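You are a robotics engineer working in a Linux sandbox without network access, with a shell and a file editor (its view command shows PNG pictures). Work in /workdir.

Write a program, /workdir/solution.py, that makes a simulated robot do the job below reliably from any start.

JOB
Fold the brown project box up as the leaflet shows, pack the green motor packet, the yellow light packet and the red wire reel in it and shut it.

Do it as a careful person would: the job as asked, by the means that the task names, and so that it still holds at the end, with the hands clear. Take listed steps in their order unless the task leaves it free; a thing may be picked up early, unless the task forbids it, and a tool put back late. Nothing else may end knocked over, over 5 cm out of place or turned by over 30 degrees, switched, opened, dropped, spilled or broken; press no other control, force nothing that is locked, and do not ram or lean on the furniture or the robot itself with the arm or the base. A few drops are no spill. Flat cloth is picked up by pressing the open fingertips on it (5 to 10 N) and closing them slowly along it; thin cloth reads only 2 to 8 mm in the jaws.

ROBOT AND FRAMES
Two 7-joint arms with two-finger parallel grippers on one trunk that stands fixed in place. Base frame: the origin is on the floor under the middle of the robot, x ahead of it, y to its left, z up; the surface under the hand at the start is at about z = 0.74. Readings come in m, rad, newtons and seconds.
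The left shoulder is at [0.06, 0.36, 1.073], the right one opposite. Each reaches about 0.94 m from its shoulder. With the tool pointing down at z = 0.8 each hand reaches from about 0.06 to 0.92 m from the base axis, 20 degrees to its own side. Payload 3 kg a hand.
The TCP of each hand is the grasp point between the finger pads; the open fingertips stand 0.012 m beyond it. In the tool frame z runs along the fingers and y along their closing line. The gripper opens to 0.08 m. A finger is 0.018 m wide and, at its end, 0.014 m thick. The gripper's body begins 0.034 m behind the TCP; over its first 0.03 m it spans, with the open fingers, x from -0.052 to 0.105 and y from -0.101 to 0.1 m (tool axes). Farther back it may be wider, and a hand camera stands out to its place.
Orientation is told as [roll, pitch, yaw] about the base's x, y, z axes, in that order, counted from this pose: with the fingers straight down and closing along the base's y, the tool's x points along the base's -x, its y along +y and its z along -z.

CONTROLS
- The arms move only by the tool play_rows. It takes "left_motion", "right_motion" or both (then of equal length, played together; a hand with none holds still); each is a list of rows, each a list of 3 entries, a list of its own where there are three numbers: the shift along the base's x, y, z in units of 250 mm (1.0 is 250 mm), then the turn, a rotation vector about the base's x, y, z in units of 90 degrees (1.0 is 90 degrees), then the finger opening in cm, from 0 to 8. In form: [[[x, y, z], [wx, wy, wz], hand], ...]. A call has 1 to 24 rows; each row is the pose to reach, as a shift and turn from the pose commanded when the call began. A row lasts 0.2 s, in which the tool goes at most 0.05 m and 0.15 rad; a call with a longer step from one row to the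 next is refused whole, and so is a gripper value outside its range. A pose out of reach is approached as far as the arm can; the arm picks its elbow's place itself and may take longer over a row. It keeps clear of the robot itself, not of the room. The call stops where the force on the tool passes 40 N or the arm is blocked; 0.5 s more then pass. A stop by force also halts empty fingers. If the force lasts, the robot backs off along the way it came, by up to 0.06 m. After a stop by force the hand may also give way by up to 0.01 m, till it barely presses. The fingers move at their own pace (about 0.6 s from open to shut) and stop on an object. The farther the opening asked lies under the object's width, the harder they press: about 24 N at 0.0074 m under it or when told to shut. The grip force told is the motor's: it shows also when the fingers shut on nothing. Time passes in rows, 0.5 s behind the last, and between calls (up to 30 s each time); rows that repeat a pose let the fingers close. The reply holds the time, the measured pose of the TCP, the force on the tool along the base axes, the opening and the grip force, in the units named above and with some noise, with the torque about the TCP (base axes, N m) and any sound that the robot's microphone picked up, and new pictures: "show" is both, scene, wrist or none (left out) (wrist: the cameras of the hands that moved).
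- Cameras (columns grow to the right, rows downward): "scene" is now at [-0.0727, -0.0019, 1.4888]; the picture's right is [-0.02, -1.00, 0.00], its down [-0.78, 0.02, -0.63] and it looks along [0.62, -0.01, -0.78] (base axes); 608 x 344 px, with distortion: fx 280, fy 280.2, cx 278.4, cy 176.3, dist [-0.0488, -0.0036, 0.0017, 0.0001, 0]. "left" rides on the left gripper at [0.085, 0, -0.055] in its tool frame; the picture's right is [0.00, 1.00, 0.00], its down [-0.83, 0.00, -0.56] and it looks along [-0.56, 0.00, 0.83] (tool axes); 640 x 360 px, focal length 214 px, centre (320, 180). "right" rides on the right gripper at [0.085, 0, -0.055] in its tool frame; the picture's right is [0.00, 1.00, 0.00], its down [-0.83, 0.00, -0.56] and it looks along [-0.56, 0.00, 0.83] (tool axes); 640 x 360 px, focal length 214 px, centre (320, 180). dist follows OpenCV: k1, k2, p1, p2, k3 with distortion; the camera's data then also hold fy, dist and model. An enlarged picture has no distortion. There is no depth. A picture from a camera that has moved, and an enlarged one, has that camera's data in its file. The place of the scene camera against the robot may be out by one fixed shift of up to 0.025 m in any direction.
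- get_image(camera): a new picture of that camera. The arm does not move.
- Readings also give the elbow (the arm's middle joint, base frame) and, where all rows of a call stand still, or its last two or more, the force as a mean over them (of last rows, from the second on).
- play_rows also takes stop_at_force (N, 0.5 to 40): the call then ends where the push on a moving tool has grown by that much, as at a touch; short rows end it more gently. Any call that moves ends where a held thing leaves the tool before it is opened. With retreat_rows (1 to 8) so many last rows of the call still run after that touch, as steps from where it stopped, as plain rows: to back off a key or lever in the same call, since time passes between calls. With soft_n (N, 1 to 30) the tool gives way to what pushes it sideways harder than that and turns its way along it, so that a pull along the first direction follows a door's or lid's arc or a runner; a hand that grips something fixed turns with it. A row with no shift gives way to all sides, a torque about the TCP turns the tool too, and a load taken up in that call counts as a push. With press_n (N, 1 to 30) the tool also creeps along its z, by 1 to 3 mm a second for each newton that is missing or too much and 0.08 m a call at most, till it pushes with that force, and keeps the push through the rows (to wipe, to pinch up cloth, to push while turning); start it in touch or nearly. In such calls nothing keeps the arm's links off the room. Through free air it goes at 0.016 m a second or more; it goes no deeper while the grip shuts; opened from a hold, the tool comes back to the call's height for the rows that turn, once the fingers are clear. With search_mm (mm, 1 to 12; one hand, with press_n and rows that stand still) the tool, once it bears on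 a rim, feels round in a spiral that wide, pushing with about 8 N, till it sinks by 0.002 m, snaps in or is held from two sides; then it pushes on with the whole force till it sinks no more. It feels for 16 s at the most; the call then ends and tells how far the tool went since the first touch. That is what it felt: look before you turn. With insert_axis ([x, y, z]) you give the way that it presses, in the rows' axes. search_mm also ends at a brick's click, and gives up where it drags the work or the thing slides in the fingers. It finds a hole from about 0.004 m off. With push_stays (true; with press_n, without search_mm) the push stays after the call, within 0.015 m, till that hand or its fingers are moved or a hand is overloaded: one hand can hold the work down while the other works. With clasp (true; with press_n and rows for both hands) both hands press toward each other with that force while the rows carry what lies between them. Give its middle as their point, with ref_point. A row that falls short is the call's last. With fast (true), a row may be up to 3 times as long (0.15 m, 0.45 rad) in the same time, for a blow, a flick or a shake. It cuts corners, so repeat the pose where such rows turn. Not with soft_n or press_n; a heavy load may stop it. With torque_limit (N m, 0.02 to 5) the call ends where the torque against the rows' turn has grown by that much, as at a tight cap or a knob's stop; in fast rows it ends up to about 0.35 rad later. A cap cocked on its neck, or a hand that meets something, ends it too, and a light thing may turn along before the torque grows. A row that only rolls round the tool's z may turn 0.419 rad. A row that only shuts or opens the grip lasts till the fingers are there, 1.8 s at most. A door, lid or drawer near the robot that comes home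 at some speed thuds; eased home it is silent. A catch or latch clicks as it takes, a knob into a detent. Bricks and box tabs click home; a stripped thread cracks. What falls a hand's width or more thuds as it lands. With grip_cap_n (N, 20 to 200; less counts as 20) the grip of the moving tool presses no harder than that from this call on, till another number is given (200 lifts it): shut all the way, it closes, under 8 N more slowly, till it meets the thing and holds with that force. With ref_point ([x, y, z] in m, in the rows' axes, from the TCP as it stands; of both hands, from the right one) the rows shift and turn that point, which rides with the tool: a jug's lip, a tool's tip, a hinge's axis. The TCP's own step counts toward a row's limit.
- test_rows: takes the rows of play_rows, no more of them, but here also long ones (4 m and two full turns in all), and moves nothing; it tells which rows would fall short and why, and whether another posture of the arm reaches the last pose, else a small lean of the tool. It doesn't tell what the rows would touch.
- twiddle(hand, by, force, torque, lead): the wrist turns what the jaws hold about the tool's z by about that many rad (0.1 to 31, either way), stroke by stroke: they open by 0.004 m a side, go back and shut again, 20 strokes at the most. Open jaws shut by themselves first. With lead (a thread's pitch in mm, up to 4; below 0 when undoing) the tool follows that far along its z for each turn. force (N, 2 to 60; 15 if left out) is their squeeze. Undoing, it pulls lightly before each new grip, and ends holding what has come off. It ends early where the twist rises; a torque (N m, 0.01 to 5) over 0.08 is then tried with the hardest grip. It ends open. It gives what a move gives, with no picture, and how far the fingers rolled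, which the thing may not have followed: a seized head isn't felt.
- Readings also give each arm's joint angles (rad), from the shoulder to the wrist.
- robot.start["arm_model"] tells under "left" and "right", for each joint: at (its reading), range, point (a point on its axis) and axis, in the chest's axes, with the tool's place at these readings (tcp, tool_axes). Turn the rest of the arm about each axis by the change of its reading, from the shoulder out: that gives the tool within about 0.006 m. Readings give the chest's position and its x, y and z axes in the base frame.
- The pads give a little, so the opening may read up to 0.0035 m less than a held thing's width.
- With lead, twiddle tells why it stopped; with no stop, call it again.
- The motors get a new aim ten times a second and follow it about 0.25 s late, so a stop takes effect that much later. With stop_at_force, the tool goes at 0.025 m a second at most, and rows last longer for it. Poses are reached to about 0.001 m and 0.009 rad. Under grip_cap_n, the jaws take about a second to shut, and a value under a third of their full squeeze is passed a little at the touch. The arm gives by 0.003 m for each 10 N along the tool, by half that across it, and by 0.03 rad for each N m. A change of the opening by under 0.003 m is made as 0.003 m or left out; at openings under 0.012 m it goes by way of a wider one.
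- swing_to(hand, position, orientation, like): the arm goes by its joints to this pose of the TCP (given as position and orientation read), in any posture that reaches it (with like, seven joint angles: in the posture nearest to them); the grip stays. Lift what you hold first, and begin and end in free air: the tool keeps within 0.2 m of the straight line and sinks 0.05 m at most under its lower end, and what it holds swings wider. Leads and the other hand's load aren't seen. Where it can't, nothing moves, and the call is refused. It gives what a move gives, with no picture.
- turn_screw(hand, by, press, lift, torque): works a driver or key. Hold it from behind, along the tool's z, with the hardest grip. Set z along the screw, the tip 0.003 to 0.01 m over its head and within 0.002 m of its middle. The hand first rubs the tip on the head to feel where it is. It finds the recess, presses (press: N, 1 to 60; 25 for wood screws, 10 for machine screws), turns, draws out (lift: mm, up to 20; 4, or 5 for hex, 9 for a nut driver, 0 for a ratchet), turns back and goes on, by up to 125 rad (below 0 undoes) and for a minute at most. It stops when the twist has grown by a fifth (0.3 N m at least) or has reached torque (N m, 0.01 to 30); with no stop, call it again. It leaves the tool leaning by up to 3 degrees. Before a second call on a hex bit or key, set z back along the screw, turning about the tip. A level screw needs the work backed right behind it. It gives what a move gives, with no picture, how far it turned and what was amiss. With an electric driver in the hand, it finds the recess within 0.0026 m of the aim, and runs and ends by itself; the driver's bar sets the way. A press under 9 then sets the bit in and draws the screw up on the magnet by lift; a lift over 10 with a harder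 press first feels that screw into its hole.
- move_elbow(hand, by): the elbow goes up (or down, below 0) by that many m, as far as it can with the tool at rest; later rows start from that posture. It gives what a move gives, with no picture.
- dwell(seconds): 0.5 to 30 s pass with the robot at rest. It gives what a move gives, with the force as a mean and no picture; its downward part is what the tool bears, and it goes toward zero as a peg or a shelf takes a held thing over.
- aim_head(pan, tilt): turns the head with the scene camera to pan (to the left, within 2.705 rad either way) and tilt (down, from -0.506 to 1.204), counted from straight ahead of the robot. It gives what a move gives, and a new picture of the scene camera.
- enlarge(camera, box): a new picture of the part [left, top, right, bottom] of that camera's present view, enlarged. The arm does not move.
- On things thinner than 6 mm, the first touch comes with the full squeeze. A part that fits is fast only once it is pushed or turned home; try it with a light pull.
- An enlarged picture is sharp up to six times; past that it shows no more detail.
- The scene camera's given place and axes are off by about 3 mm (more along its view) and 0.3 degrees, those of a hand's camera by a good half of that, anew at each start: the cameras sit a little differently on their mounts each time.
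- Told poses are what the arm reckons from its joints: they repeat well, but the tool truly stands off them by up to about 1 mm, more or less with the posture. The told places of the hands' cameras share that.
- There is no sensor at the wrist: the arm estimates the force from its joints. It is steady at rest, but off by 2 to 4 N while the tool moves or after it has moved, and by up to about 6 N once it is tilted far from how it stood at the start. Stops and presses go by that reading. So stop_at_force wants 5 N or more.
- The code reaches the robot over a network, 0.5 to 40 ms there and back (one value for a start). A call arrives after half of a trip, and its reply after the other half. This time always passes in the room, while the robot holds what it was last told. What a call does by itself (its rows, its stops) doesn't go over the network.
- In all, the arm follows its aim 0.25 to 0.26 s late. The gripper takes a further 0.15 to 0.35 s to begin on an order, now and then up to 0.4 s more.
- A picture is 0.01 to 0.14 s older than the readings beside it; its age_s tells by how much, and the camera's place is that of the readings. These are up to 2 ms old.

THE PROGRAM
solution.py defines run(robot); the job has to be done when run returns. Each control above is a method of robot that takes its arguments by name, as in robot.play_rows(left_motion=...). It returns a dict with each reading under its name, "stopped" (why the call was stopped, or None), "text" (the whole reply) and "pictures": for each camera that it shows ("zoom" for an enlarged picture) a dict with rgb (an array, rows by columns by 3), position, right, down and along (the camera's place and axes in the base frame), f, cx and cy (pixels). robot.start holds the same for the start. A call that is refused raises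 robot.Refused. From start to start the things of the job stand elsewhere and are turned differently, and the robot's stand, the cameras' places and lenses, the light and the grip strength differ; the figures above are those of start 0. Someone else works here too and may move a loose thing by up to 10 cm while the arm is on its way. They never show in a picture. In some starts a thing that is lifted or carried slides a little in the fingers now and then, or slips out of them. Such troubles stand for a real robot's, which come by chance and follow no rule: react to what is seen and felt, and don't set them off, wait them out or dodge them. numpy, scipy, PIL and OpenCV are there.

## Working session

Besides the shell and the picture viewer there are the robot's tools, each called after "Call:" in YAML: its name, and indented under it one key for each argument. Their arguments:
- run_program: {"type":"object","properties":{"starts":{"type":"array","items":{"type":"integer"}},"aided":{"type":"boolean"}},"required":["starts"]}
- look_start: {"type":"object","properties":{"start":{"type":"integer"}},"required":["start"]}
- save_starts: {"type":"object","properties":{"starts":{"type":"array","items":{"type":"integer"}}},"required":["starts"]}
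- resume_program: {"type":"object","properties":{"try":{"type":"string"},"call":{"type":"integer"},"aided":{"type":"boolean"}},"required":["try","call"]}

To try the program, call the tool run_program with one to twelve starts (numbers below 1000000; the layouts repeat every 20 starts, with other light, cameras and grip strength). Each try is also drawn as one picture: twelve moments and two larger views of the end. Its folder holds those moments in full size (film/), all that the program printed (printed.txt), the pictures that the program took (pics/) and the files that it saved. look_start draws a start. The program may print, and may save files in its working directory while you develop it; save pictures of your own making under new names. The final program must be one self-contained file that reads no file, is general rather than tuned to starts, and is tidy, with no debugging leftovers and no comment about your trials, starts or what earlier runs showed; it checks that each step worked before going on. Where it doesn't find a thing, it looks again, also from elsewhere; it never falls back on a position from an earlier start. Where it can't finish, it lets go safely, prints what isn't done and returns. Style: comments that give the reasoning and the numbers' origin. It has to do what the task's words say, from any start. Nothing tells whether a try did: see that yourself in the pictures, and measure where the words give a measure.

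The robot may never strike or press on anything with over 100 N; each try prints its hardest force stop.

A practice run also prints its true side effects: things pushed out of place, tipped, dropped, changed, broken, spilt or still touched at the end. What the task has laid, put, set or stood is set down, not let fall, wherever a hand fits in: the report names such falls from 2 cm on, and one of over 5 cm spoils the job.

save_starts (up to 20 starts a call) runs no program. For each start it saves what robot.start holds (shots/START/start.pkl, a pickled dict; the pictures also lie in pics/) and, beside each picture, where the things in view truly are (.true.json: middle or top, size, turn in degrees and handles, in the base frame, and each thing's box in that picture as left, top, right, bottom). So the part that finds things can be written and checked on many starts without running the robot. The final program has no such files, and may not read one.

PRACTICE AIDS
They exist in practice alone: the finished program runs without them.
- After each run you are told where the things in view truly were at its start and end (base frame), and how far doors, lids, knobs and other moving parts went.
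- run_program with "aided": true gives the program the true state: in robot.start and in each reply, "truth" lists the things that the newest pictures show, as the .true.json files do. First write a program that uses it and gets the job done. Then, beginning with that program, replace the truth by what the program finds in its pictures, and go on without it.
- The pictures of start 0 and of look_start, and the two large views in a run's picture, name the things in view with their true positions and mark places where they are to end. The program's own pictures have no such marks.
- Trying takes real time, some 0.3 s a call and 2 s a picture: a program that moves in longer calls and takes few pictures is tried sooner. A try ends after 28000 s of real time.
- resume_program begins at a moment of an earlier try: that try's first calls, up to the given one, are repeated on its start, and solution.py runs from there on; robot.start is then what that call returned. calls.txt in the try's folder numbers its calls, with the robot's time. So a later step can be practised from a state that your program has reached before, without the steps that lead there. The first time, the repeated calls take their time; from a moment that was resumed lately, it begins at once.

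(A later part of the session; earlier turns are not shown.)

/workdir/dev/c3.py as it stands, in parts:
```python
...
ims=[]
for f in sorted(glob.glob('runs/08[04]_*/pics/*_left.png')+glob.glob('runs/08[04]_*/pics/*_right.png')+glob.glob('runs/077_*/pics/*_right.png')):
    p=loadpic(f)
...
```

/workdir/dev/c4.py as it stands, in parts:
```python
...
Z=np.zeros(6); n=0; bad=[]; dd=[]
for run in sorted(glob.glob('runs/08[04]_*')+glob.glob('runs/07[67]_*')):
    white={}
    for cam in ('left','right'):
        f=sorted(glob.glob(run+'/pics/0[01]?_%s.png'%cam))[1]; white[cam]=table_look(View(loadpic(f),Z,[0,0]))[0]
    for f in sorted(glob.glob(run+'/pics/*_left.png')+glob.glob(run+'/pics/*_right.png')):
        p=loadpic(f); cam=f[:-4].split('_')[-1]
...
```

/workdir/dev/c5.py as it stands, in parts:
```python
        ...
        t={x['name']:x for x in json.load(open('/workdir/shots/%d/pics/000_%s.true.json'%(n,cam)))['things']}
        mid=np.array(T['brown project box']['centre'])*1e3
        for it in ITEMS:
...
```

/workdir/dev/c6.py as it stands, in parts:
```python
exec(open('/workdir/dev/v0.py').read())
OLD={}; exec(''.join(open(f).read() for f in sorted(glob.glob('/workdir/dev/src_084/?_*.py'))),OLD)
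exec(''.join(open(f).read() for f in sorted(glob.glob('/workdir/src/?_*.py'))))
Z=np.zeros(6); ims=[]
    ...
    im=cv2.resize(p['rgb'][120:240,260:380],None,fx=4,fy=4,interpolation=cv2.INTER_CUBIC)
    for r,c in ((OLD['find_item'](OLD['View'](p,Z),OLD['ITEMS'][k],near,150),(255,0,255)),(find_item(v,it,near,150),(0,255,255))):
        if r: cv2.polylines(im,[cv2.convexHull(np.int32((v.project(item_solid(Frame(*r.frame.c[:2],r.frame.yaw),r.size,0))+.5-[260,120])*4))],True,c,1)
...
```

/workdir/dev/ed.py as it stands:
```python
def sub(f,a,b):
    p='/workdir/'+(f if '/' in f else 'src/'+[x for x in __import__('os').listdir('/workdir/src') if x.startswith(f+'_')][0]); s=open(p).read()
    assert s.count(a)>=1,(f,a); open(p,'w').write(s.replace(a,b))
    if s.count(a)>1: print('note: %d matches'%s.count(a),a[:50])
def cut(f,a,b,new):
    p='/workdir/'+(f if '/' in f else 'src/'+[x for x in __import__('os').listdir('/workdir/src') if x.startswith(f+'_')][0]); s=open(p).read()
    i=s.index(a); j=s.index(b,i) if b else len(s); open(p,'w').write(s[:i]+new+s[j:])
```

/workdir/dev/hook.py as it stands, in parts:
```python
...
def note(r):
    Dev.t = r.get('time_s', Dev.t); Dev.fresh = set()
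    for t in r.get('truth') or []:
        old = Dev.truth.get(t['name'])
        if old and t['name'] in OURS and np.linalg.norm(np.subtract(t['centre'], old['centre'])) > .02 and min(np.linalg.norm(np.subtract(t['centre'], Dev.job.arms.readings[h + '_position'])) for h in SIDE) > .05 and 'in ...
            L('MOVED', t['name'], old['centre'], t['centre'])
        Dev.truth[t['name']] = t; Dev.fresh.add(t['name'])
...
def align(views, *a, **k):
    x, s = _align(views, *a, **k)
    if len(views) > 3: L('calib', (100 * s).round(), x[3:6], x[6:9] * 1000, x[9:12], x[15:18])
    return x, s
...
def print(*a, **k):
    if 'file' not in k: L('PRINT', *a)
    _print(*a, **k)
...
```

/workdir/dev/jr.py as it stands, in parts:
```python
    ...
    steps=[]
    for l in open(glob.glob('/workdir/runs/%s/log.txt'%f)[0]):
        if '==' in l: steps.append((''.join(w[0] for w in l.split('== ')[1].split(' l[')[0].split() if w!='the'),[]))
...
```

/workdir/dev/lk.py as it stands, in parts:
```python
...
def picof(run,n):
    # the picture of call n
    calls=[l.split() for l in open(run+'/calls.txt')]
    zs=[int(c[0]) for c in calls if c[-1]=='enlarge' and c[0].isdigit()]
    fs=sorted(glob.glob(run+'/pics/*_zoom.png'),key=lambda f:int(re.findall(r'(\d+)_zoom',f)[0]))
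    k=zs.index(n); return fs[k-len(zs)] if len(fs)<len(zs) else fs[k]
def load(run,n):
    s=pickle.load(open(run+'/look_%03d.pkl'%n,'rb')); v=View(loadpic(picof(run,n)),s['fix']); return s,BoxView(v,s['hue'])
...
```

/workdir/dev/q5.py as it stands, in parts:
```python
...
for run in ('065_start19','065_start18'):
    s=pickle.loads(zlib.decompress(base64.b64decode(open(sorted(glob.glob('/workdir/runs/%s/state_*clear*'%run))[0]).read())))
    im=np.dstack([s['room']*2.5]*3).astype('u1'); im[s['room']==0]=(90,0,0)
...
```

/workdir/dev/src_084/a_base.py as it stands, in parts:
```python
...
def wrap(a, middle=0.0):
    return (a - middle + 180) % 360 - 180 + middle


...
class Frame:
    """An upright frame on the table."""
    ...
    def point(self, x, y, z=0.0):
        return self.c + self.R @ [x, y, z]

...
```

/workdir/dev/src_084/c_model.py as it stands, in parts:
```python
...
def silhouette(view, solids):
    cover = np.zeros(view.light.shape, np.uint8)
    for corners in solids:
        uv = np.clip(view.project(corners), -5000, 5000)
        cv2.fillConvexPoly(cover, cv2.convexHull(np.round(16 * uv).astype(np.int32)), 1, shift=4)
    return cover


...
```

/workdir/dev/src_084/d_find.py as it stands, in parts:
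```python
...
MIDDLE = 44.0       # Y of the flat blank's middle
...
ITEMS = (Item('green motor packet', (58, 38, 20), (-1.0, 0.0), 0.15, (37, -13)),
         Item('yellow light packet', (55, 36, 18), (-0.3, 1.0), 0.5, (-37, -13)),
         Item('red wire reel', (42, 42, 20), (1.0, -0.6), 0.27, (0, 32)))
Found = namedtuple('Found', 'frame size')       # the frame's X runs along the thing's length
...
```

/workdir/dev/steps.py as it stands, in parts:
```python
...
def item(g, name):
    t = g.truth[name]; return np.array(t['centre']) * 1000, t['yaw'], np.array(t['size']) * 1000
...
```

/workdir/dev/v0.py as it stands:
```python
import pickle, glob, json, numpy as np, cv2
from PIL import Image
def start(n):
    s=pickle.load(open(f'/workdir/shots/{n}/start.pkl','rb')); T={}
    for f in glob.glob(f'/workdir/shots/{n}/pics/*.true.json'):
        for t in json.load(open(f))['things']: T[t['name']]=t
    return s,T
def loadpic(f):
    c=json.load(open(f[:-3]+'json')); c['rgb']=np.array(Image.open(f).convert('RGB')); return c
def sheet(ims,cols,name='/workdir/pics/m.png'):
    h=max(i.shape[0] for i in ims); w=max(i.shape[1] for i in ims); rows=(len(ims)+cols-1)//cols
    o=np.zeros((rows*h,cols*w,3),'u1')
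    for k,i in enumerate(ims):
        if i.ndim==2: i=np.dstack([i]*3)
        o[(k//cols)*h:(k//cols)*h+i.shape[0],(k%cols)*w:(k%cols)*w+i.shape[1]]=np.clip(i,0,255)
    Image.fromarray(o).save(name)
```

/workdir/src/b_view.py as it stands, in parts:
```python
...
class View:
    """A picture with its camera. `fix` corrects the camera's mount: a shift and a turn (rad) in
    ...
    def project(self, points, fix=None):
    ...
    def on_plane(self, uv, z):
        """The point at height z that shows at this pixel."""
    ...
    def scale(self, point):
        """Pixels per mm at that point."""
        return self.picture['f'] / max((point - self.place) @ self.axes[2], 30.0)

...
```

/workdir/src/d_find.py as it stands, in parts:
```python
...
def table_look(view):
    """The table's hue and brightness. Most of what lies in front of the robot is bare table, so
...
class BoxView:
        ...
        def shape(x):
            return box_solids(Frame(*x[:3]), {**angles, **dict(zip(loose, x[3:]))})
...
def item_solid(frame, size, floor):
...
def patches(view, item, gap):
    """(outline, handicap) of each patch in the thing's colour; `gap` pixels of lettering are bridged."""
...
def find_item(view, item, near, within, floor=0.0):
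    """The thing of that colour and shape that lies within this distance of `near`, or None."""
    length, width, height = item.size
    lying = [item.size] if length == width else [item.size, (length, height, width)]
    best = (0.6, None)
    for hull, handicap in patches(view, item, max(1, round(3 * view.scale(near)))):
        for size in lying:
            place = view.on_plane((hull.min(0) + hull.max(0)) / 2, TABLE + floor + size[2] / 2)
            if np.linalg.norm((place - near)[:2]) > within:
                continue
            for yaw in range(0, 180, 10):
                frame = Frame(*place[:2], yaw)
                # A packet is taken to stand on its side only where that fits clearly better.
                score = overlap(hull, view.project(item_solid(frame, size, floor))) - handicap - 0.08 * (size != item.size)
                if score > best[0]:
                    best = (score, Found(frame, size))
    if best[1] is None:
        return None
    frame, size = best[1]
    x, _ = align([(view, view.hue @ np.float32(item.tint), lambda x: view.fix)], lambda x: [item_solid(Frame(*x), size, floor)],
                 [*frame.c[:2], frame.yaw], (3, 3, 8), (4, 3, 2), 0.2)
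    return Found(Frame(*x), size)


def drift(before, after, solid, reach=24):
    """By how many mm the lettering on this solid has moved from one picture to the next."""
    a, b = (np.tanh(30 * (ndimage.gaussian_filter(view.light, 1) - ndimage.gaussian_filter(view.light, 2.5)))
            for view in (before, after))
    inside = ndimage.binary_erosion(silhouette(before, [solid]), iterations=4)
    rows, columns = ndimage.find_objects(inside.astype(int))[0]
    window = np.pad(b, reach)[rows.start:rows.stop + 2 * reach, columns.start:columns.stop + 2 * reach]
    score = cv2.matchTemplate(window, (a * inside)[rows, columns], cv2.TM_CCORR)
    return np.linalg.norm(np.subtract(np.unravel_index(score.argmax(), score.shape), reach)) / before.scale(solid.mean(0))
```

View /workdir/pics/m.png

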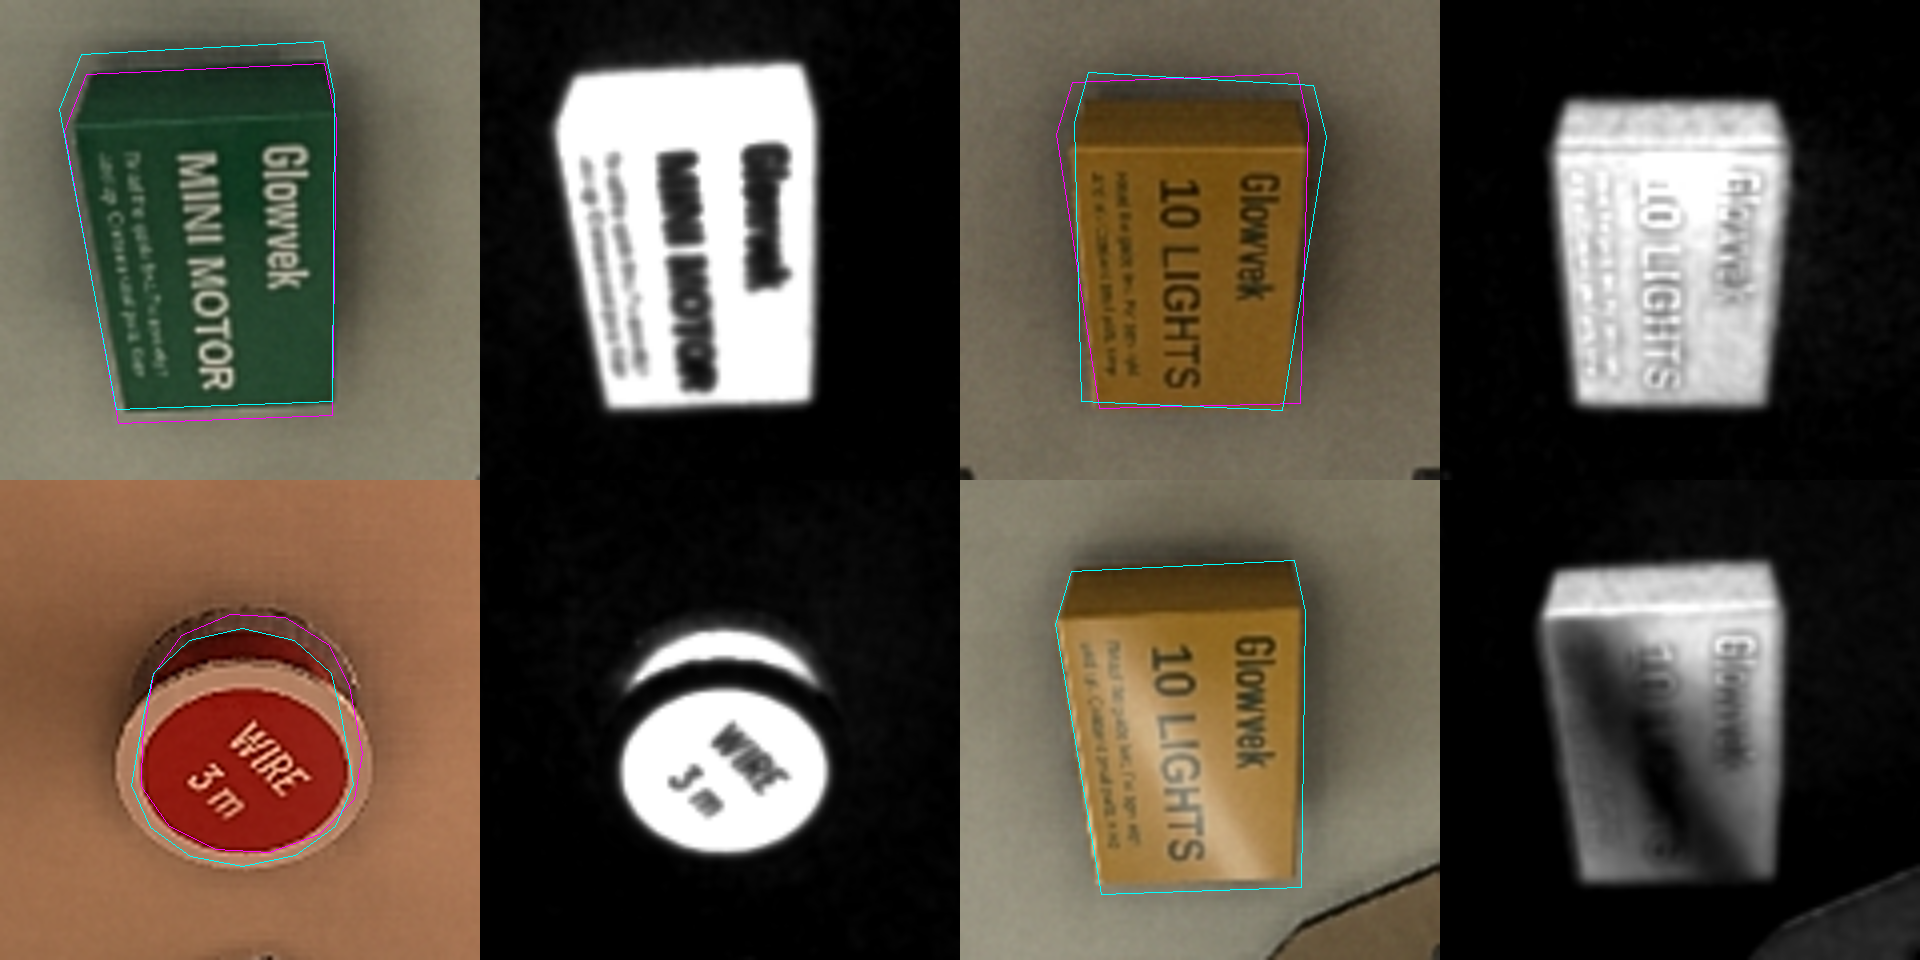

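```bash
cd /workdir; cat > /tmp/e.py <<'E'
exec(open('/workdir/dev/ed.py').read())
cut('d',"    x, _ = align([(view, view.hue @ np.float32(item.tint)",'def drift(','''    # Blur makes a thing look a little larger or smaller: with its size left free, opposite edges count alike.
    x, _ = align([(view, view.hue @ np.float32(item.tint), lambda x: view.fix)],
                 lambda x: [item_solid(Frame(*x[:3]), np.multiply(size, [x[3], x[3], 1]), floor)],
                 [*frame.c[:2], frame.yaw, 1], (3, 3, 8, 0.06), (6, 4, 3), 0.2)
    return Found(Frame(*x[:3]), size)


''')
E
python3 /tmp/e.py; cat > dev/c7.py <<'E'
exec(open('/workdir/dev/v0.py').read())
OLD={}; exec(''.join(open(f).read() for f in sorted(glob.glob('/workdir/dev/src_084/?_*.py'))),OLD)
exec(''.join(open(f).read() for f in sorted(glob.glob('/workdir/src/?_*.py'))))
import zlib,base64
np.set_printoptions(precision=1,suppress=True,linewidth=200)
E={}
for run in sorted(glob.glob('runs/08[04]_*')+glob.glob('runs/07[67]_*')):
    st=pickle.loads(zlib.decompress(base64.b64decode(open(sorted(glob.glob(run+'/state_*'))[1]).read()))); white={}
    for cam in ('left','right'):
        f=sorted(glob.glob(run+'/pics/0[01]?_%s.png'%cam))[1]; white[cam]=table_look(View(loadpic(f),np.zeros(6),[0,0]))[0]
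    white['zoom']=st['hue']; st['fix']['zoom']=st['fix']['scene']
    fs=[f for f in sorted(glob.glob(run+'/pics/*_left.png')+glob.glob(run+'/pics/*_right.png')) if abs(json.load(open(f[:-3]+'json'))['position'][2]-.74-.129)<.004]
    lines=[l for l in open(run+'/log.txt') if ' find ' in l and '==' not in l]
    ls=[l for l in lines if 'f214' in l]
    pairs=list(zip(fs,ls)) if len(fs)==len(ls) else []
    if not pairs: print(run,len(fs),len(ls))
    zs={}
    for f in sorted(glob.glob(run+'/pics/*_zoom.png')): zs.setdefault('f%.0f'%json.load(open(f[:-3]+'json'))['f'],[]).append(f)
    for l in lines:
        k=l.split()[4]
        if k!='f214' and len(zs.get(k,[]))==1: pairs.append((zs[k][0],l))
    for f,l in pairs:
        m=re.search(r'find (\w+) f\d+ (-?\d+),(-?\d+) y(-?\d+) h\d+ e\[(.*)\] (-?\d+) z(\d+)',l)
        if not m: continue
        k=['green','yellow','red'].index(m[1]); p=loadpic(f); cam=f[:-4].split('_')[-1]; near=np.array([float(m[2]),float(m[3]),740]); fl=3.*(int(m[7])>11)
        a=OLD['find_item'](OLD['View'](p,st['fix'][cam]),OLD['ITEMS'][k],near,150,fl); b=find_item(View(p,st['fix'][cam],white[cam]),ITEMS[k],near,150,fl)
        if not a: continue
        if not b: print('LOST',f,l); continue
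        T=a.frame.c[:2]-np.array(m[5].split(),float); ty=a.frame.yaw-float(m[6])
        E.setdefault((cam=='zoom',k==2,fl),[]).append([np.linalg.norm(r.frame.c[:2]-T) for r in (a,b)]+[abs(wrap(2*(r.frame.yaw-ty))/2)*(k<2) for r in (a,b)])
for k,e in sorted(E.items()): print('zoom,reel,floor',k,len(e),*np.percentile(e,[50,90,100],0))
E
python3 dev/c7.py
```

```text
runs/076_start0 8 18
runs/076_start1 6 16
runs/076_start15 8 18
runs/076_start2 7 17
runs/076_start5 7 17
runs/076_start7 7 17
runs/077_start0 8 18
runs/077_start3 7 17
runs/077_start4 5 9
runs/077_start5 7 17
runs/077_start6 9 21
zoom,reel,floor (False, False, 0.0) 63 [1.3 1.  0.  0.2] [2.2 1.8 1.  0.9] [8.4 7.  2.  2. ]
zoom,reel,floor (False, True, 0.0) 23 [1.1 1.1 0.  0. ] [2.1 1.4 0.  0. ] [3.6 4.9 0.  0. ]
zoom,reel,floor (True, False, 0.0) 96 [1.3 1.1 3.  0.4] [2.7 2.5 4.  1. ] [737.4 739.2  55.   64.1]
zoom,reel,floor (True, False, 3.0) 42 [1.4 1.3 0.  0.1] [2.6 2.5 1.  1.1] [3.7 3.3 3.  1.3]
zoom,reel,floor (True, True, 0.0) 29 [1.4 1.4 0.  0. ] [2.7 2.  0.  0. ] [4.2 2.9 0.  0. ]
zoom,reel,floor (True, True, 3.0) 19 [1.4 1.3 0.  0. ] [3.1 1.8 0.  0. ] [3.3 1.9 0.  0. ]
```

```bash
cd /workdir; sed -i "s/^        E.setdefault/        if np.linalg.norm(b.frame.c[:2]-T)>4: print(f,l.strip(),b.frame.c[:2]-T)\n        E.setdefault/" dev/c7.py; python3 dev/c7.py | grep png
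cat > dev/c8.py <<'E'
# false positives: every 3rd zoom of some runs, all three items, wide search
exec(open('/workdir/dev/v0.py').read())
OLD={}; exec(''.join(open(f).read() for f in sorted(glob.glob('/workdir/dev/src_084/?_*.py'))),OLD)
exec(''.join(open(f).read() for f in sorted(glob.glob('/workdir/src/?_*.py'))))
import zlib,base64
ims=[];n=0
for run in sorted(glob.glob('runs/084_*')+glob.glob('runs/080_*')):
    st=pickle.loads(zlib.decompress(base64.b64decode(open(sorted(glob.glob(run+'/state_*'))[1]).read())))
    for f in sorted(glob.glob(run+'/pics/*_zoom.png'))[::2]:
        p=loadpic(f); v=View(p,st['fix']['scene'],st['hue']); o=OLD['View'](p,st['fix']['scene']); near=v.on_plane(np.array(v.light.shape[::-1])/2,750)
        for k in range(3):
            a=OLD['find_item'](o,OLD['ITEMS'][k],near,300); b=find_item(v,ITEMS[k],near,300); n+=1
            if bool(a)!=bool(b) or a and np.linalg.norm(a.frame.c-b.frame.c)>6:
                r=b or a; im=p['rgb'].copy()
                for q,c in ((a,(255,0,255)),(b,(0,255,255))):
                    if q: cv2.polylines(im,[cv2.convexHull(np.int32(v.project(item_solid(Frame(*q.frame.c[:2],q.frame.yaw),q.size,0))))],True,c,1)
                u,w=np.int32(v.project(r.frame.c)); im=np.pad(im,((80,80),(80,80),(0,0)))[w:w+160,u:u+160].copy(); cv2.putText(im,f[5:8]+'_'+f[14:16]+f[-13:-9]+'gyr'[k],(2,12),0,.4,(255,255,255)); ims.append(im)
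print(n,len(ims)); sheet(ims,10)
E
time python3 dev/c8.py
```

```text
runs/080_start19/pics/046_right.png #40 t48 find red f214 401,-124 y18 h20 e[3.6 0.2] 37 z10 t0 [ 4.6 -1.5]
runs/080_start19/pics/039_zoom.png #35 t42 find yellow f1226 568,335 y28 h18 e[  0.8 -10.4] -55 z9 t0 [ 2.  -9.2]
runs/084_start12/pics/173_zoom.png #149 t170 find yellow f1274 612,354 y6 h18 e[ 0.2 -7.3] 51 z9 t0 [ 0.2 -8.2]
runs/084_start14/pics/381_right.png #336 t647 find yellow f214 433,-228 y89 h18 e[4.8 5.6] 2 z9 t0 [4.6 5.2]
runs/084_start8/pics/020_zoom.png #19 t20 find green f821 642,-583 y136 h20 e[ 282.4 -679.2] -54 z10 t0 [ 283.2 -680.7]
runs/084_start8/pics/046_zoom.png #41 t42 find green f1101 645,-584 y135 h20 e[ 284.8 -680.2] -55 z10 t0 [ 281.3 -683.6]
1476 2
real	0m53.109s
user	0m52.734s
sys	0m0.302s
```

View /workdir/pics/m.png

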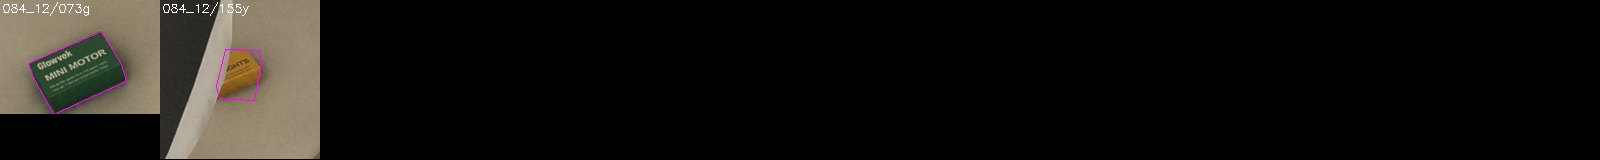

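```bash
cd /workdir; grep "find \|PRINT\|==\|FINAL" runs/084_start8/log.txt | sed 's/ l\[.*//' | cut -c1-170; python3 - <<'E'
exec(open('/workdir/dev/v0.py').read())
sheet([loadpic('/workdir/runs/084_start8/pics/%s.png'%f)['rgb'] for f in ('017_scene','018_zoom','020_zoom','046_zoom')],2)
E
for r in 084_start*; do :; done; for f in runs/084_*/log.txt; do grep -h "FINAL" $f | cut -c1-250; done
```

```text
#0 t0 == find the blank and the things
#17 t20 find green f867 None None z10 t0
#18 t20 find green f885 None None z10 t0
#19 t20 find green f821 642,-583 y136 h20 e[ 282.4 -679.2] -54 z10 t0
#21 t21 find yellow f867 None None z9 t0
#22 t21 find yellow f885 485,291 y37 h18 e[ 0.3 -0.2] -1 z9 t0
#24 t23 find red f867 476,-231 y20 h20 e[-4.3  0.9] -7 z10 t0
#24 t23 == clear the table round the blank
#25 t23 find green f1099 645,-582 y139 h20 e[ 284.8 -678.1] -51 z10 t0
#26 t23 find yellow f1151 485,291 y37 h18 e[ 0.4 -0.4] -1 z9 t0
#27 t23 find red f1087 478,-232 y20 h20 e[-1.7  0. ] -7 z10 t0
#28 t23 find red f1087 478,-232 y20 h20 e[-1.7  0. ] -7 z10 t0
#31 t27 find red f214 478,-233 y1 h20 e[-2.3 -0.8] -26 z10 t0
#41 t42 find green f1101 645,-584 y135 h20 e[ 284.8 -680.2] -55 z10 t0
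#42 t42 find yellow f1151 485,290 y37 h18 e[ 0.2 -0.5] -1 z9 t0
#43 t42 find red f1046 442,-302 y9 h20 e[ 2.2 -2.2] 26 z10 t0
#43 t42 == turn the blank
#64 t80 == fold the far side
#76 t112 == fold the near side
#84 t140 == fold the near front ear
#91 t158 == fold the far front ear
#98 t177 == raise the front wall
#113 t214 == lock the front wall
#128 t245 == fold the near back ear
#139 t270 == fold the far back ear
#146 t290 == bring the things round to the front
#148 t292 find green f1099 None None z10 t0
#150 t296 find green f847 340,134 y32 h20 e[-3.2 -2.2] -1 z10 t0
#151 t296 find green f1043 343,135 y32 h20 e[ 0.4 -0.7] -1 z10 t0
#154 t302 find green f214 344,135 y33 h20 e[ 0.8 -1.5] -0 z10 t0
#173 t332 find yellow f1151 485,291 y37 h18 e[ 0.2 -0.3] -1 z9 t0
#174 t332 find yellow f1151 485,291 y38 h18 e[ 0.2 -0.4] -0 z9 t0
#177 t338 find yellow f214 486,290 y38 h18 e[ 0.8 -0.7] -0 z9 t0
#190 t357 find red f1046 442,-302 y10 h20 e[ 2.  -2.5] 27 z10 t0
#193 t360 find green f1154 555,-171 y86 h20 e[-0.5 -1.3] -4 z10 t0
#194 t360 find yellow f1087 464,-173 y88 h18 e[ 0.1 -0.8] -2 z9 t0
#195 t360 find red f1053 442,-302 y11 h20 e[ 2.1 -2.2] 28 z10 t0
#195 t360 == raise the back wall
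#209 t397 == fold the near wing
#231 t461 == fold the far wing
#243 t508 == fold the flap
#262 t553 == pack the green motor packet
#266 t558 find green f1154 555,-171 y86 h20 e[-0.5 -1.3] -4 z10 t0
#267 t558 find green f1154 555,-171 y86 h20 e[-0.5 -1.3] -4 z10 t0
#270 t563 find green f214 555,-171 y90 h20 e[-0.8 -1. ] -0 z10 t0
#285 t579 find green f1171 559,-62 y91 h20 e[ 0.6 -1.3] 0 z13 t0
#285 t579 == pack the yellow light packet
#288 t581 find yellow f1094 464,-173 y88 h18 e[ 0.3 -0.8] -2 z9 t0
#289 t581 find yellow f1094 464,-173 y88 h18 e[ 0.2 -0.9] -2 z9 t0
#292 t584 find yellow f214 463,-172 y90 h18 e[-0.5  0.5] 0 z9 t0
#307 t599 find yellow f1126 486,-64 y93 h18 e[ 2.1 -1.7] 2 z12 t0
#307 t599 == pack the red wire reel
#310 t601 find red f1046 442,-302 y9 h20 e[ 2.2 -2.1] 26 z10 t0
#311 t601 find red f1046 442,-302 y9 h20 e[ 2.3 -2. ] 26 z10 t0
#314 t604 find red f214 440,-300 y0 h20 e[-0.4 -0.3] 17 z10 t0
#329 t621 find red f1166 523,-17 y10 h20 e[ 2.7 -1. ] 27 z13 t0
#329 t621 == see that all is packed
#330 t621 find green f1179 559,-62 y92 h20 e[ 0.6 -1.2] 1 z13 t0
#331 t621 find yellow f1126 486,-63 y92 h18 e[ 2.1 -1.1] 1 z12 t0
#332 t621 find red f1166 519,-17 y11 h20 e[-1.1 -0.6] 28 z13 t0
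#332 t621 == shut the box
#366 t700 FINAL box 522,-56 y2.0 e[-0.2 -0.7] 0.0 WT86 IW94 BW87 Fp85 nBE89 nW93 fBE89 fW93 [('37,-12,13', 0), ('-37,-13,12', 0), ('0,33,13', 0)]
#403 t738 FINAL box 497,-83 y-0.4 e[ 0.3 -1.2] 0.6 BW44 Li17 Fp54 nBE91 nW93 fBE90 fW94 [('37,-120,10', 0), ('-56,-123,9', 0), ('-64,-222,10', 0)]
#524 t896 FINAL box 469,-111 y1.2 e[ 0.6 -0.5] 0.2 IW86 BW87 Fp86 nBE89 nW92 fBE89 fW92 [('39,-14,13', 0), ('-36,-13,12', 0), ('1,34,13', 0)]
#380 t730 FINAL box 528,-73 y7.1 e[0.4 0.2] 0.1 WT95 IW84 BW86 Fp86 nBE89 nW93 fBE89 fW92 [('38,-12,13', 0), ('-38,-6,12', 0), ('0,26,13', 0)]
#416 t769 FINAL box 527,-55 y1.3 e[ 0.1 -0.1] 0.3 WT86 IW95 BW87 Fp85 nBE89 nW90 fBE89 fW92 [('37,-14,13', 0), ('-37,-13,12', 0), ('1,34,13', 0)]
#366 t700 FINAL box 522,-56 y2.0 e[-0.2 -0.7] 0.0 WT86 IW94 BW87 Fp85 nBE89 nW93 fBE89 fW93 [('37,-12,13', 0), ('-37,-13,12', 0), ('0,33,13', 0)]
#369 t710 FINAL box 527,-60 y1.2 e[ 0.7 -0.6] 0.2 BW86 Fp86 nBE89 nW92 fBE89 fW88 [('38,-15,13', 0), ('-36,-14,12', 0), ('1,33,13', 0)]Traceback (most recent call last):
  File "<stdin>", line 2, in <module>
  File "<string>", line 9, in loadpic
FileNotFoundError: [Errno 2] No such file or directory: '/workdir/runs/084_start8/pics/017_scene.json'
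```

View /workdir/pics/m.png

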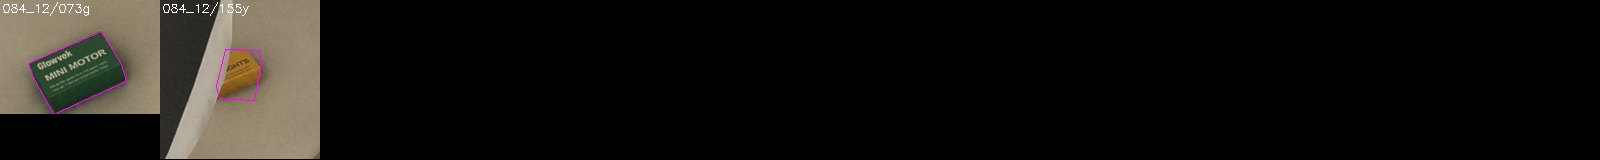

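```bash
cd /workdir; ls runs/084_start8/pics/*.png | head -20 | xargs -n1 basename | tr '\n' ' '; python3 - <<'E'
exec(open('/workdir/dev/v0.py').read())
fs=sorted(glob.glob('/workdir/runs/084_start8/pics/01[5-9]*.png')+glob.glob('/workdir/runs/084_start8/pics/020*.png')+glob.glob('/workdir/runs/084_start8/pics/046_zoom.png')); print(fs)
sheet([loadpic(f)['rgb'] for f in fs],3)
E
```

```text
000_left.png 000_right.png 000_scene.png 002_scene.png 003_zoom.png 004_zoom.png 007_left.png 008_right.png 012_left.png 013_right.png 015_zoom.png 016_scene.png 018_zoom.png 019_zoom.png 020_zoom.png 022_zoom.png 023_zoom.png 025_zoom.png 026_zoom.png 027_zoom.png ['/workdir/runs/084_start8/pics/015_zoom.png', '/workdir/runs/084_start8/pics/016_scene.png', '/workdir/runs/084_start8/pics/018_zoom.png', '/workdir/runs/084_start8/pics/019_zoom.png', '/workdir/runs/084_start8/pics/020_zoom.png', '/workdir/runs/084_start8/pics/046_zoom.png']
```

View /workdir/pics/m.png

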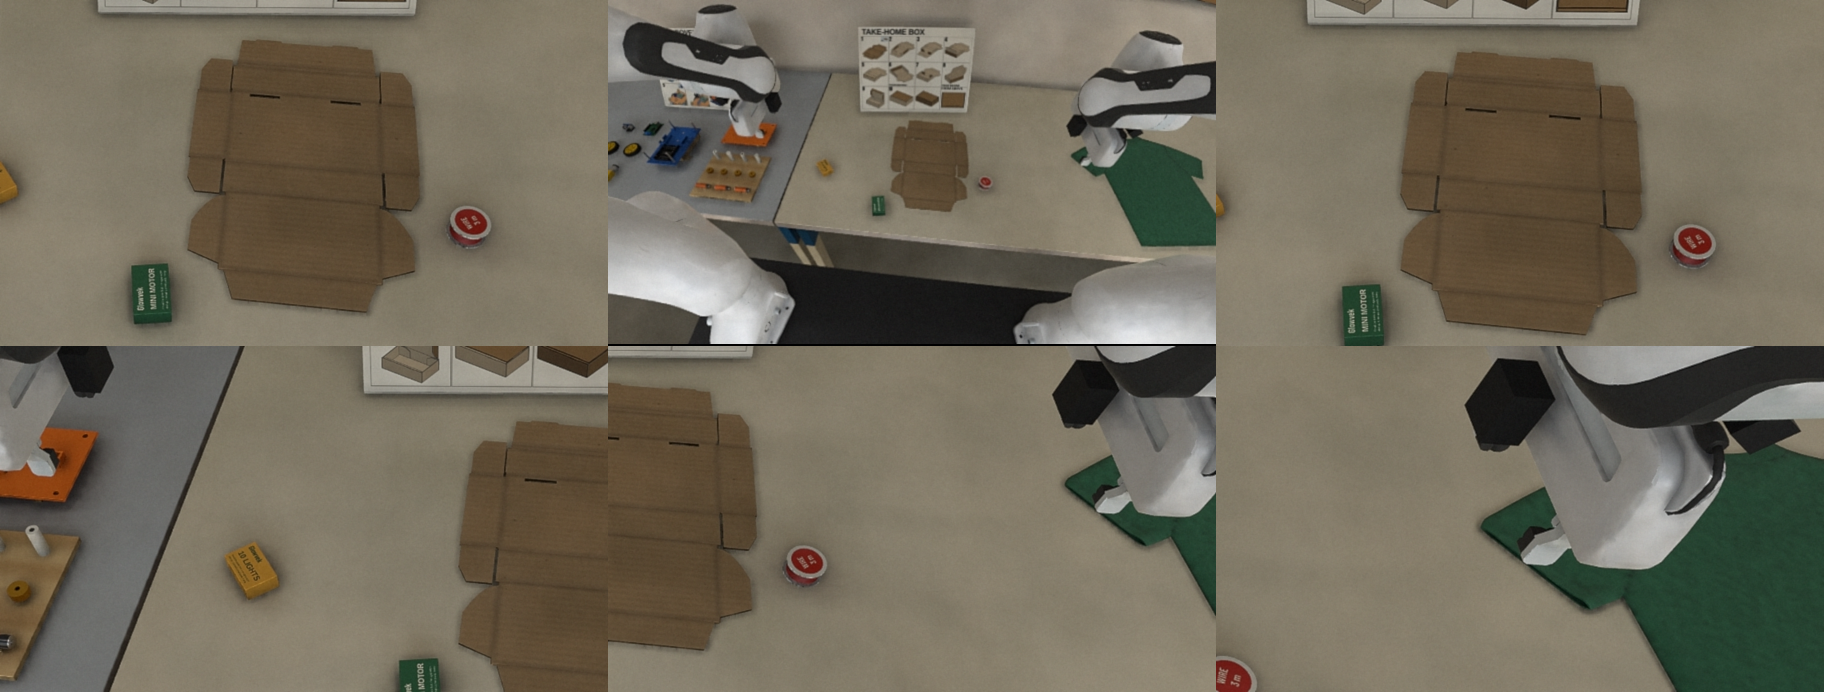

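```bash
cd /workdir; cat > dev/c9.py <<'E'
exec(open('/workdir/dev/v0.py').read())
exec(''.join(open(f).read() for f in sorted(glob.glob('/workdir/src/?_*.py'))))
import zlib,base64
run='runs/084_start8'; ims=[]
st=pickle.loads(zlib.decompress(base64.b64decode(open(sorted(glob.glob(run+'/state_*'))[1]).read())))
for n in ('020','046'):
    p=loadpic(run+'/pics/%s_zoom.png'%n); v=View(p,st['fix']['scene'],st['hue']); near=np.array([640,-580,740.]); im=p['rgb'].copy()
    for h,hc in patches(v,ITEMS[0],round(3*v.scale(near))): cv2.polylines(im,[np.int32(h)],True,(255,0,255),1)
    ims+=[im,np.clip(v.hue@np.float32(ITEMS[0].tint)/.22*80,0,255)*(v.light>2.6)]
sheet(ims,2)
for n in range(20):
    s,T=start(n); b=T['brown project box']; m=Frame(*np.array(b['centre'][:2])*1e3,b['yaw']).point(0,MIDDLE)
    print(n,m[:2].round(),[(list(np.int32(np.array(T[i.name]['centre'][:2])*1e3).tolist()),round(np.linalg.norm(np.array(T[i.name]['centre'][:2])*1e3-m[:2]))) for i in ITEMS])
print(T.keys())
E
python3 dev/c9.py
```

```text
0 [583.  13.] [([624, 235], 226), ([434, 170], 217), ([583, -242], 255)]
1 [579.  40.] [([709, 279], 272), ([505, 265], 237), ([423, -247], 326)]
2 [510. -65.] [([326, 183], 309), ([558, 132], 203), ([569, -362], 303)]
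3 [580. -43.] [([608, 209], 253), ([445, 165], 248), ([444, -286], 279)]
4 [670.  51.] [([736, 318], 275), ([544, 291], 272), ([579, -118], 192)]
5 [435.  21.] [([495, 273], 259), ([590, 260], 285), ([337, -161], 207)]
6 [452. -38.] [([380, 144], 196), ([569, 176], 244), ([586, -206], 215)]
7 [463.   3.] [([549, 368], 375), ([502, 241], 241), ([340, -208], 244)]
8 [561. -54.] [([360, 96], 251), ([485, 291], 353), ([480, -232], 196)]
9 [590.  24.] [([579, 338], 314), ([697, 212], 216), ([441, -156], 234)]
10 [413. -24.] [([404, 215], 239), ([536, 212], 266), ([496, -288], 277)]
11 [466.  40.] [([377, 315], 290), ([497, 263], 226), ([389, -191], 243)]
12 [495. 115.] [([377, 332], 247), ([587, 305], 212), ([460, -102], 219)]
13 [659. -90.] [([517, 216], 337), ([687, 155], 247), ([437, -214], 254)]
14 [625. -88.] [([581, 103], 196), ([777, 112], 252), ([563, -325], 245)]
15 [499.  -6.] [([381, 210], 246), ([577, 191], 212), ([366, -164], 207)]
16 [471. -45.] [([332, 134], 227), ([480, 144], 189), ([433, -294], 252)]
17 [538.  65.] [([377, 265], 257), ([487, 276], 217), ([534, -167], 232)]
18 [ 532. -165.] [([589, 127], 298), ([428, 66], 254), ([591, -351], 195)]
19 [437.  69.] [([380, 276], 215), ([567, 345], 305), ([452, -148], 217)]
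dict_keys(['brown project box', 'green motor packet', 'brown project box inside', 'yellow light packet', 'red wire reel', 'brown project box left side', 'brown project box left back ear', 'brown project box left front ear', 'brown project box left lid wing', 'brown project box back wall', 'brown project box front wall', 'brown project box lid', 'brown project box wall top', 'brown project box inner wall', 'brown project box lid flap', 'box leaflet'])
```

View /workdir/pics/m.png

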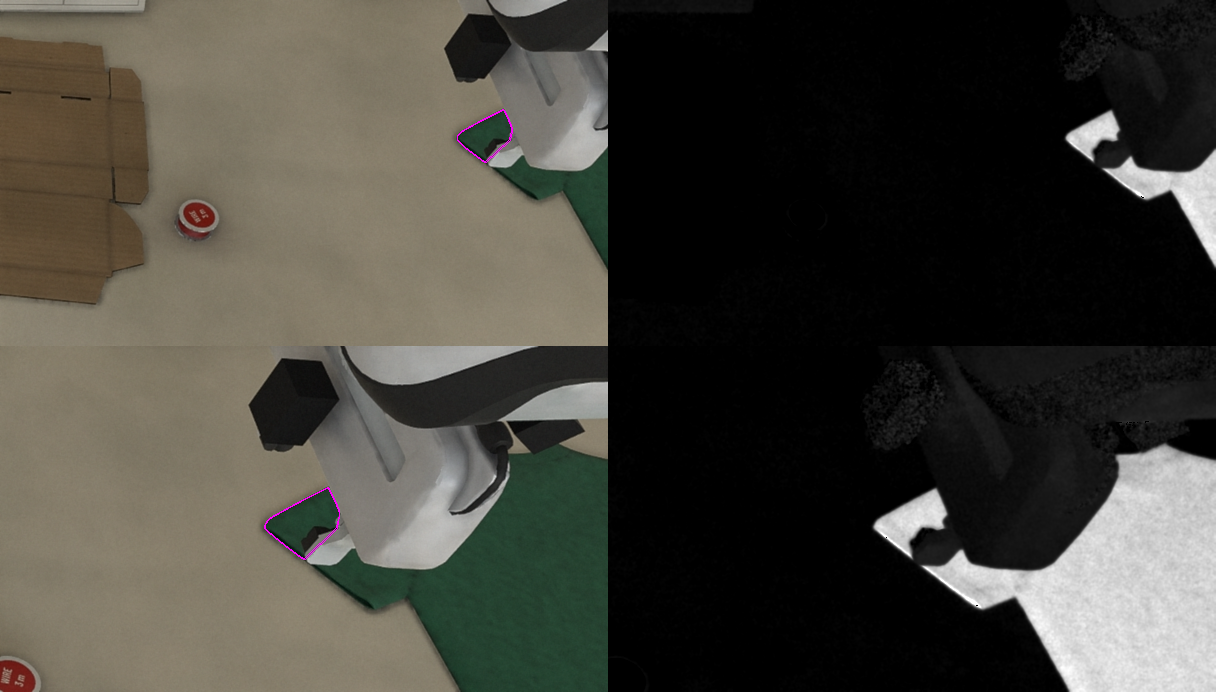

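```bash
cd /workdir; cat > dev/c10.py <<'E'
exec(open('/workdir/dev/v0.py').read())
src=''.join(open(f).read() for f in sorted(glob.glob('/workdir/src/?_*.py'))).replace("    frame, size = best[1]\n","    frame, size = best[1]\n    return best\n")
exec(src)
import zlib,base64
np.set_printoptions(precision=2,suppress=True,linewidth=200)
S={};ims=[]
for run in sorted(glob.glob('runs/084_*')+glob.glob('runs/080_*')+glob.glob('runs/077_*')):
    st=pickle.loads(zlib.decompress(base64.b64decode(open(sorted(glob.glob(run+'/state_*'))[1]).read()))); white={}
    for cam in ('left','right'):
        f=sorted(glob.glob(run+'/pics/0[01]?_%s.png'%cam))[1]; white[cam]=table_look(View(loadpic(f),np.zeros(6),[0,0]))[0]
    white['zoom']=st['hue']; st['fix']['zoom']=st['fix']['scene']; seen=set()
    for f in sorted(glob.glob(run+'/pics/*_zoom.png'))[::2]+sorted(glob.glob(run+'/pics/0[01]?_[lr]*.png')):
        cam=f[:-4].split('_')[-1]; p=loadpic(f); v=View(p,st['fix'][cam],white[cam]); near=v.on_plane(np.array(v.light.shape[::-1])/2,750)
        for k in range(3):
            b=find_item(v,ITEMS[k],near,450)
            if b:
                S.setdefault((cam=='zoom',k),[]).append(b[0]); key=(k,*(b[1].frame.c[:2]//15))
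                if b[0]<.78 and key not in seen:
                    seen.add(key); u,w=np.int32(v.project(b[1].frame.c)); im=np.pad(p['rgb'],((55,55),(55,55),(0,0)))[w:w+110,u:u+110].copy(); cv2.putText(im,'%.2f'%b[0]+'gyr'[k]+cam[0],(2,12),0,.45,(255,255,255)); ims.append((b[0],im))
for k,s in sorted(S.items()): print(k,len(s),np.percentile(s,[0,5,10,25,50,90]))
ims.sort(key=lambda a:a[0]); sheet([i for _,i in ims],14)
E
time python3 dev/c10.py
```

```text
(False, 0) 65 [0.73 0.75 0.78 0.81 0.85 0.91]
(False, 1) 75 [0.62 0.76 0.77 0.81 0.85 0.9 ]
(False, 2) 68 [0.61 0.72 0.73 0.75 0.8  0.86]
(True, 0) 353 [0.63 0.89 0.92 0.93 0.94 0.96]
(True, 1) 400 [0.63 0.85 0.88 0.91 0.92 0.95]
(True, 2) 272 [0.85 0.9  0.91 0.92 0.93 0.94]
real	0m49.512s
user	0m49.237s
sys	0m0.268s
```

View /workdir/pics/m.png

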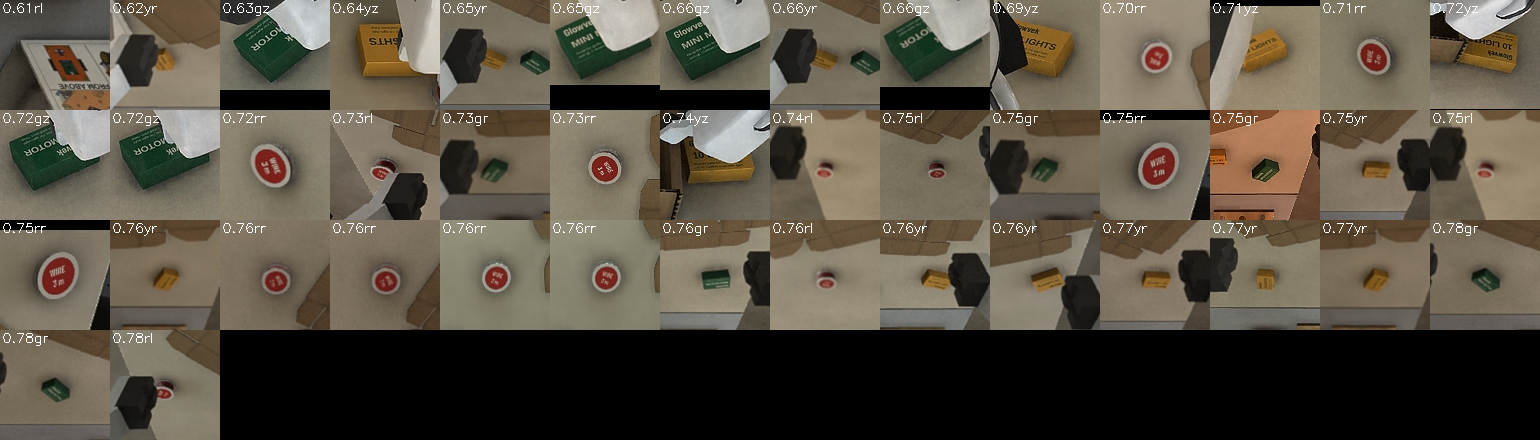

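```bash
cd /workdir; cat > dev/c11.py <<'E'
exec(open('/workdir/dev/v0.py').read())
src=''.join(open(f).read() for f in sorted(glob.glob('/workdir/src/?_*.py'))).replace("    frame, size = best[1]\n","    frame, size = best[1]\n    return best\n")
exec(src)
import zlib,base64
np.set_printoptions(precision=2,suppress=True,linewidth=200)
S={}
def letter(v,F,it):
    top=item_solid(F.frame,np.multiply(F.size,[.75,.75,1]),0); top=top[len(top)//2:]; m=silhouette(v,[top])>0; s=v.scale(F.frame.c)
    hp=abs(ndimage.gaussian_filter(v.light,.7*max(s,1))-ndimage.gaussian_filter(v.light,2.5*max(s,.7)))[m]
    return np.percentile(hp,[50,70]) if len(hp) else [0,0]
for run in sorted(glob.glob('runs/084_*')+glob.glob('runs/080_*')+glob.glob('runs/077_*')):
    st=pickle.loads(zlib.decompress(base64.b64decode(open(sorted(glob.glob(run+'/state_*'))[1]).read()))); white={}
    for cam in ('left','right'):
        f=sorted(glob.glob(run+'/pics/0[01]?_%s.png'%cam))[1]; white[cam]=table_look(View(loadpic(f),np.zeros(6),[0,0]))[0]
    white['zoom']=st['hue']; st['fix']['zoom']=st['fix']['scene']; seen=set()
    for f in sorted(glob.glob(run+'/pics/0[0-4]?_zoom.png'))+sorted(glob.glob(run+'/pics/0[01]?_[lr]*.png')):
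        cam=f[:-4].split('_')[-1]; p=loadpic(f); v=View(p,st['fix'][cam],white[cam]); near=v.on_plane(np.array(v.light.shape[::-1])/2,750)
        for k in range(1):
            b=find_item(v,ITEMS[k],near,450)
            if b:
                l=letter(v,b[1],ITEMS[k])
                if b[1].frame.c[1]<-480: print(f,b[0],l)
                else: S.setdefault((cam=='zoom',k),[]).append(l)
for k,s in sorted(S.items()): print(k,len(s),np.percentile(s,[0,5,10,25,50,90],0).T)
E
time python3 dev/c11.py
```

```text
runs/084_start8/pics/020_zoom.png 0.7579734038632348 [0.02 0.03]
runs/084_start8/pics/026_zoom.png 0.7604000815778494 [0.02 0.03]
runs/084_start8/pics/046_zoom.png 0.7620619340936002 [0.02 0.04]
(False, 0) 65 [[0.06 0.07 0.08 0.08 0.1  0.13]
 [0.09 0.1  0.11 0.13 0.16 0.18]]
(True, 0) 153 [[0.08 0.1  0.1  0.11 0.12 0.14]
 [0.15 0.16 0.16 0.17 0.18 0.2 ]]
real	0m14.109s
user	0m13.976s
sys	0m0.255s
```

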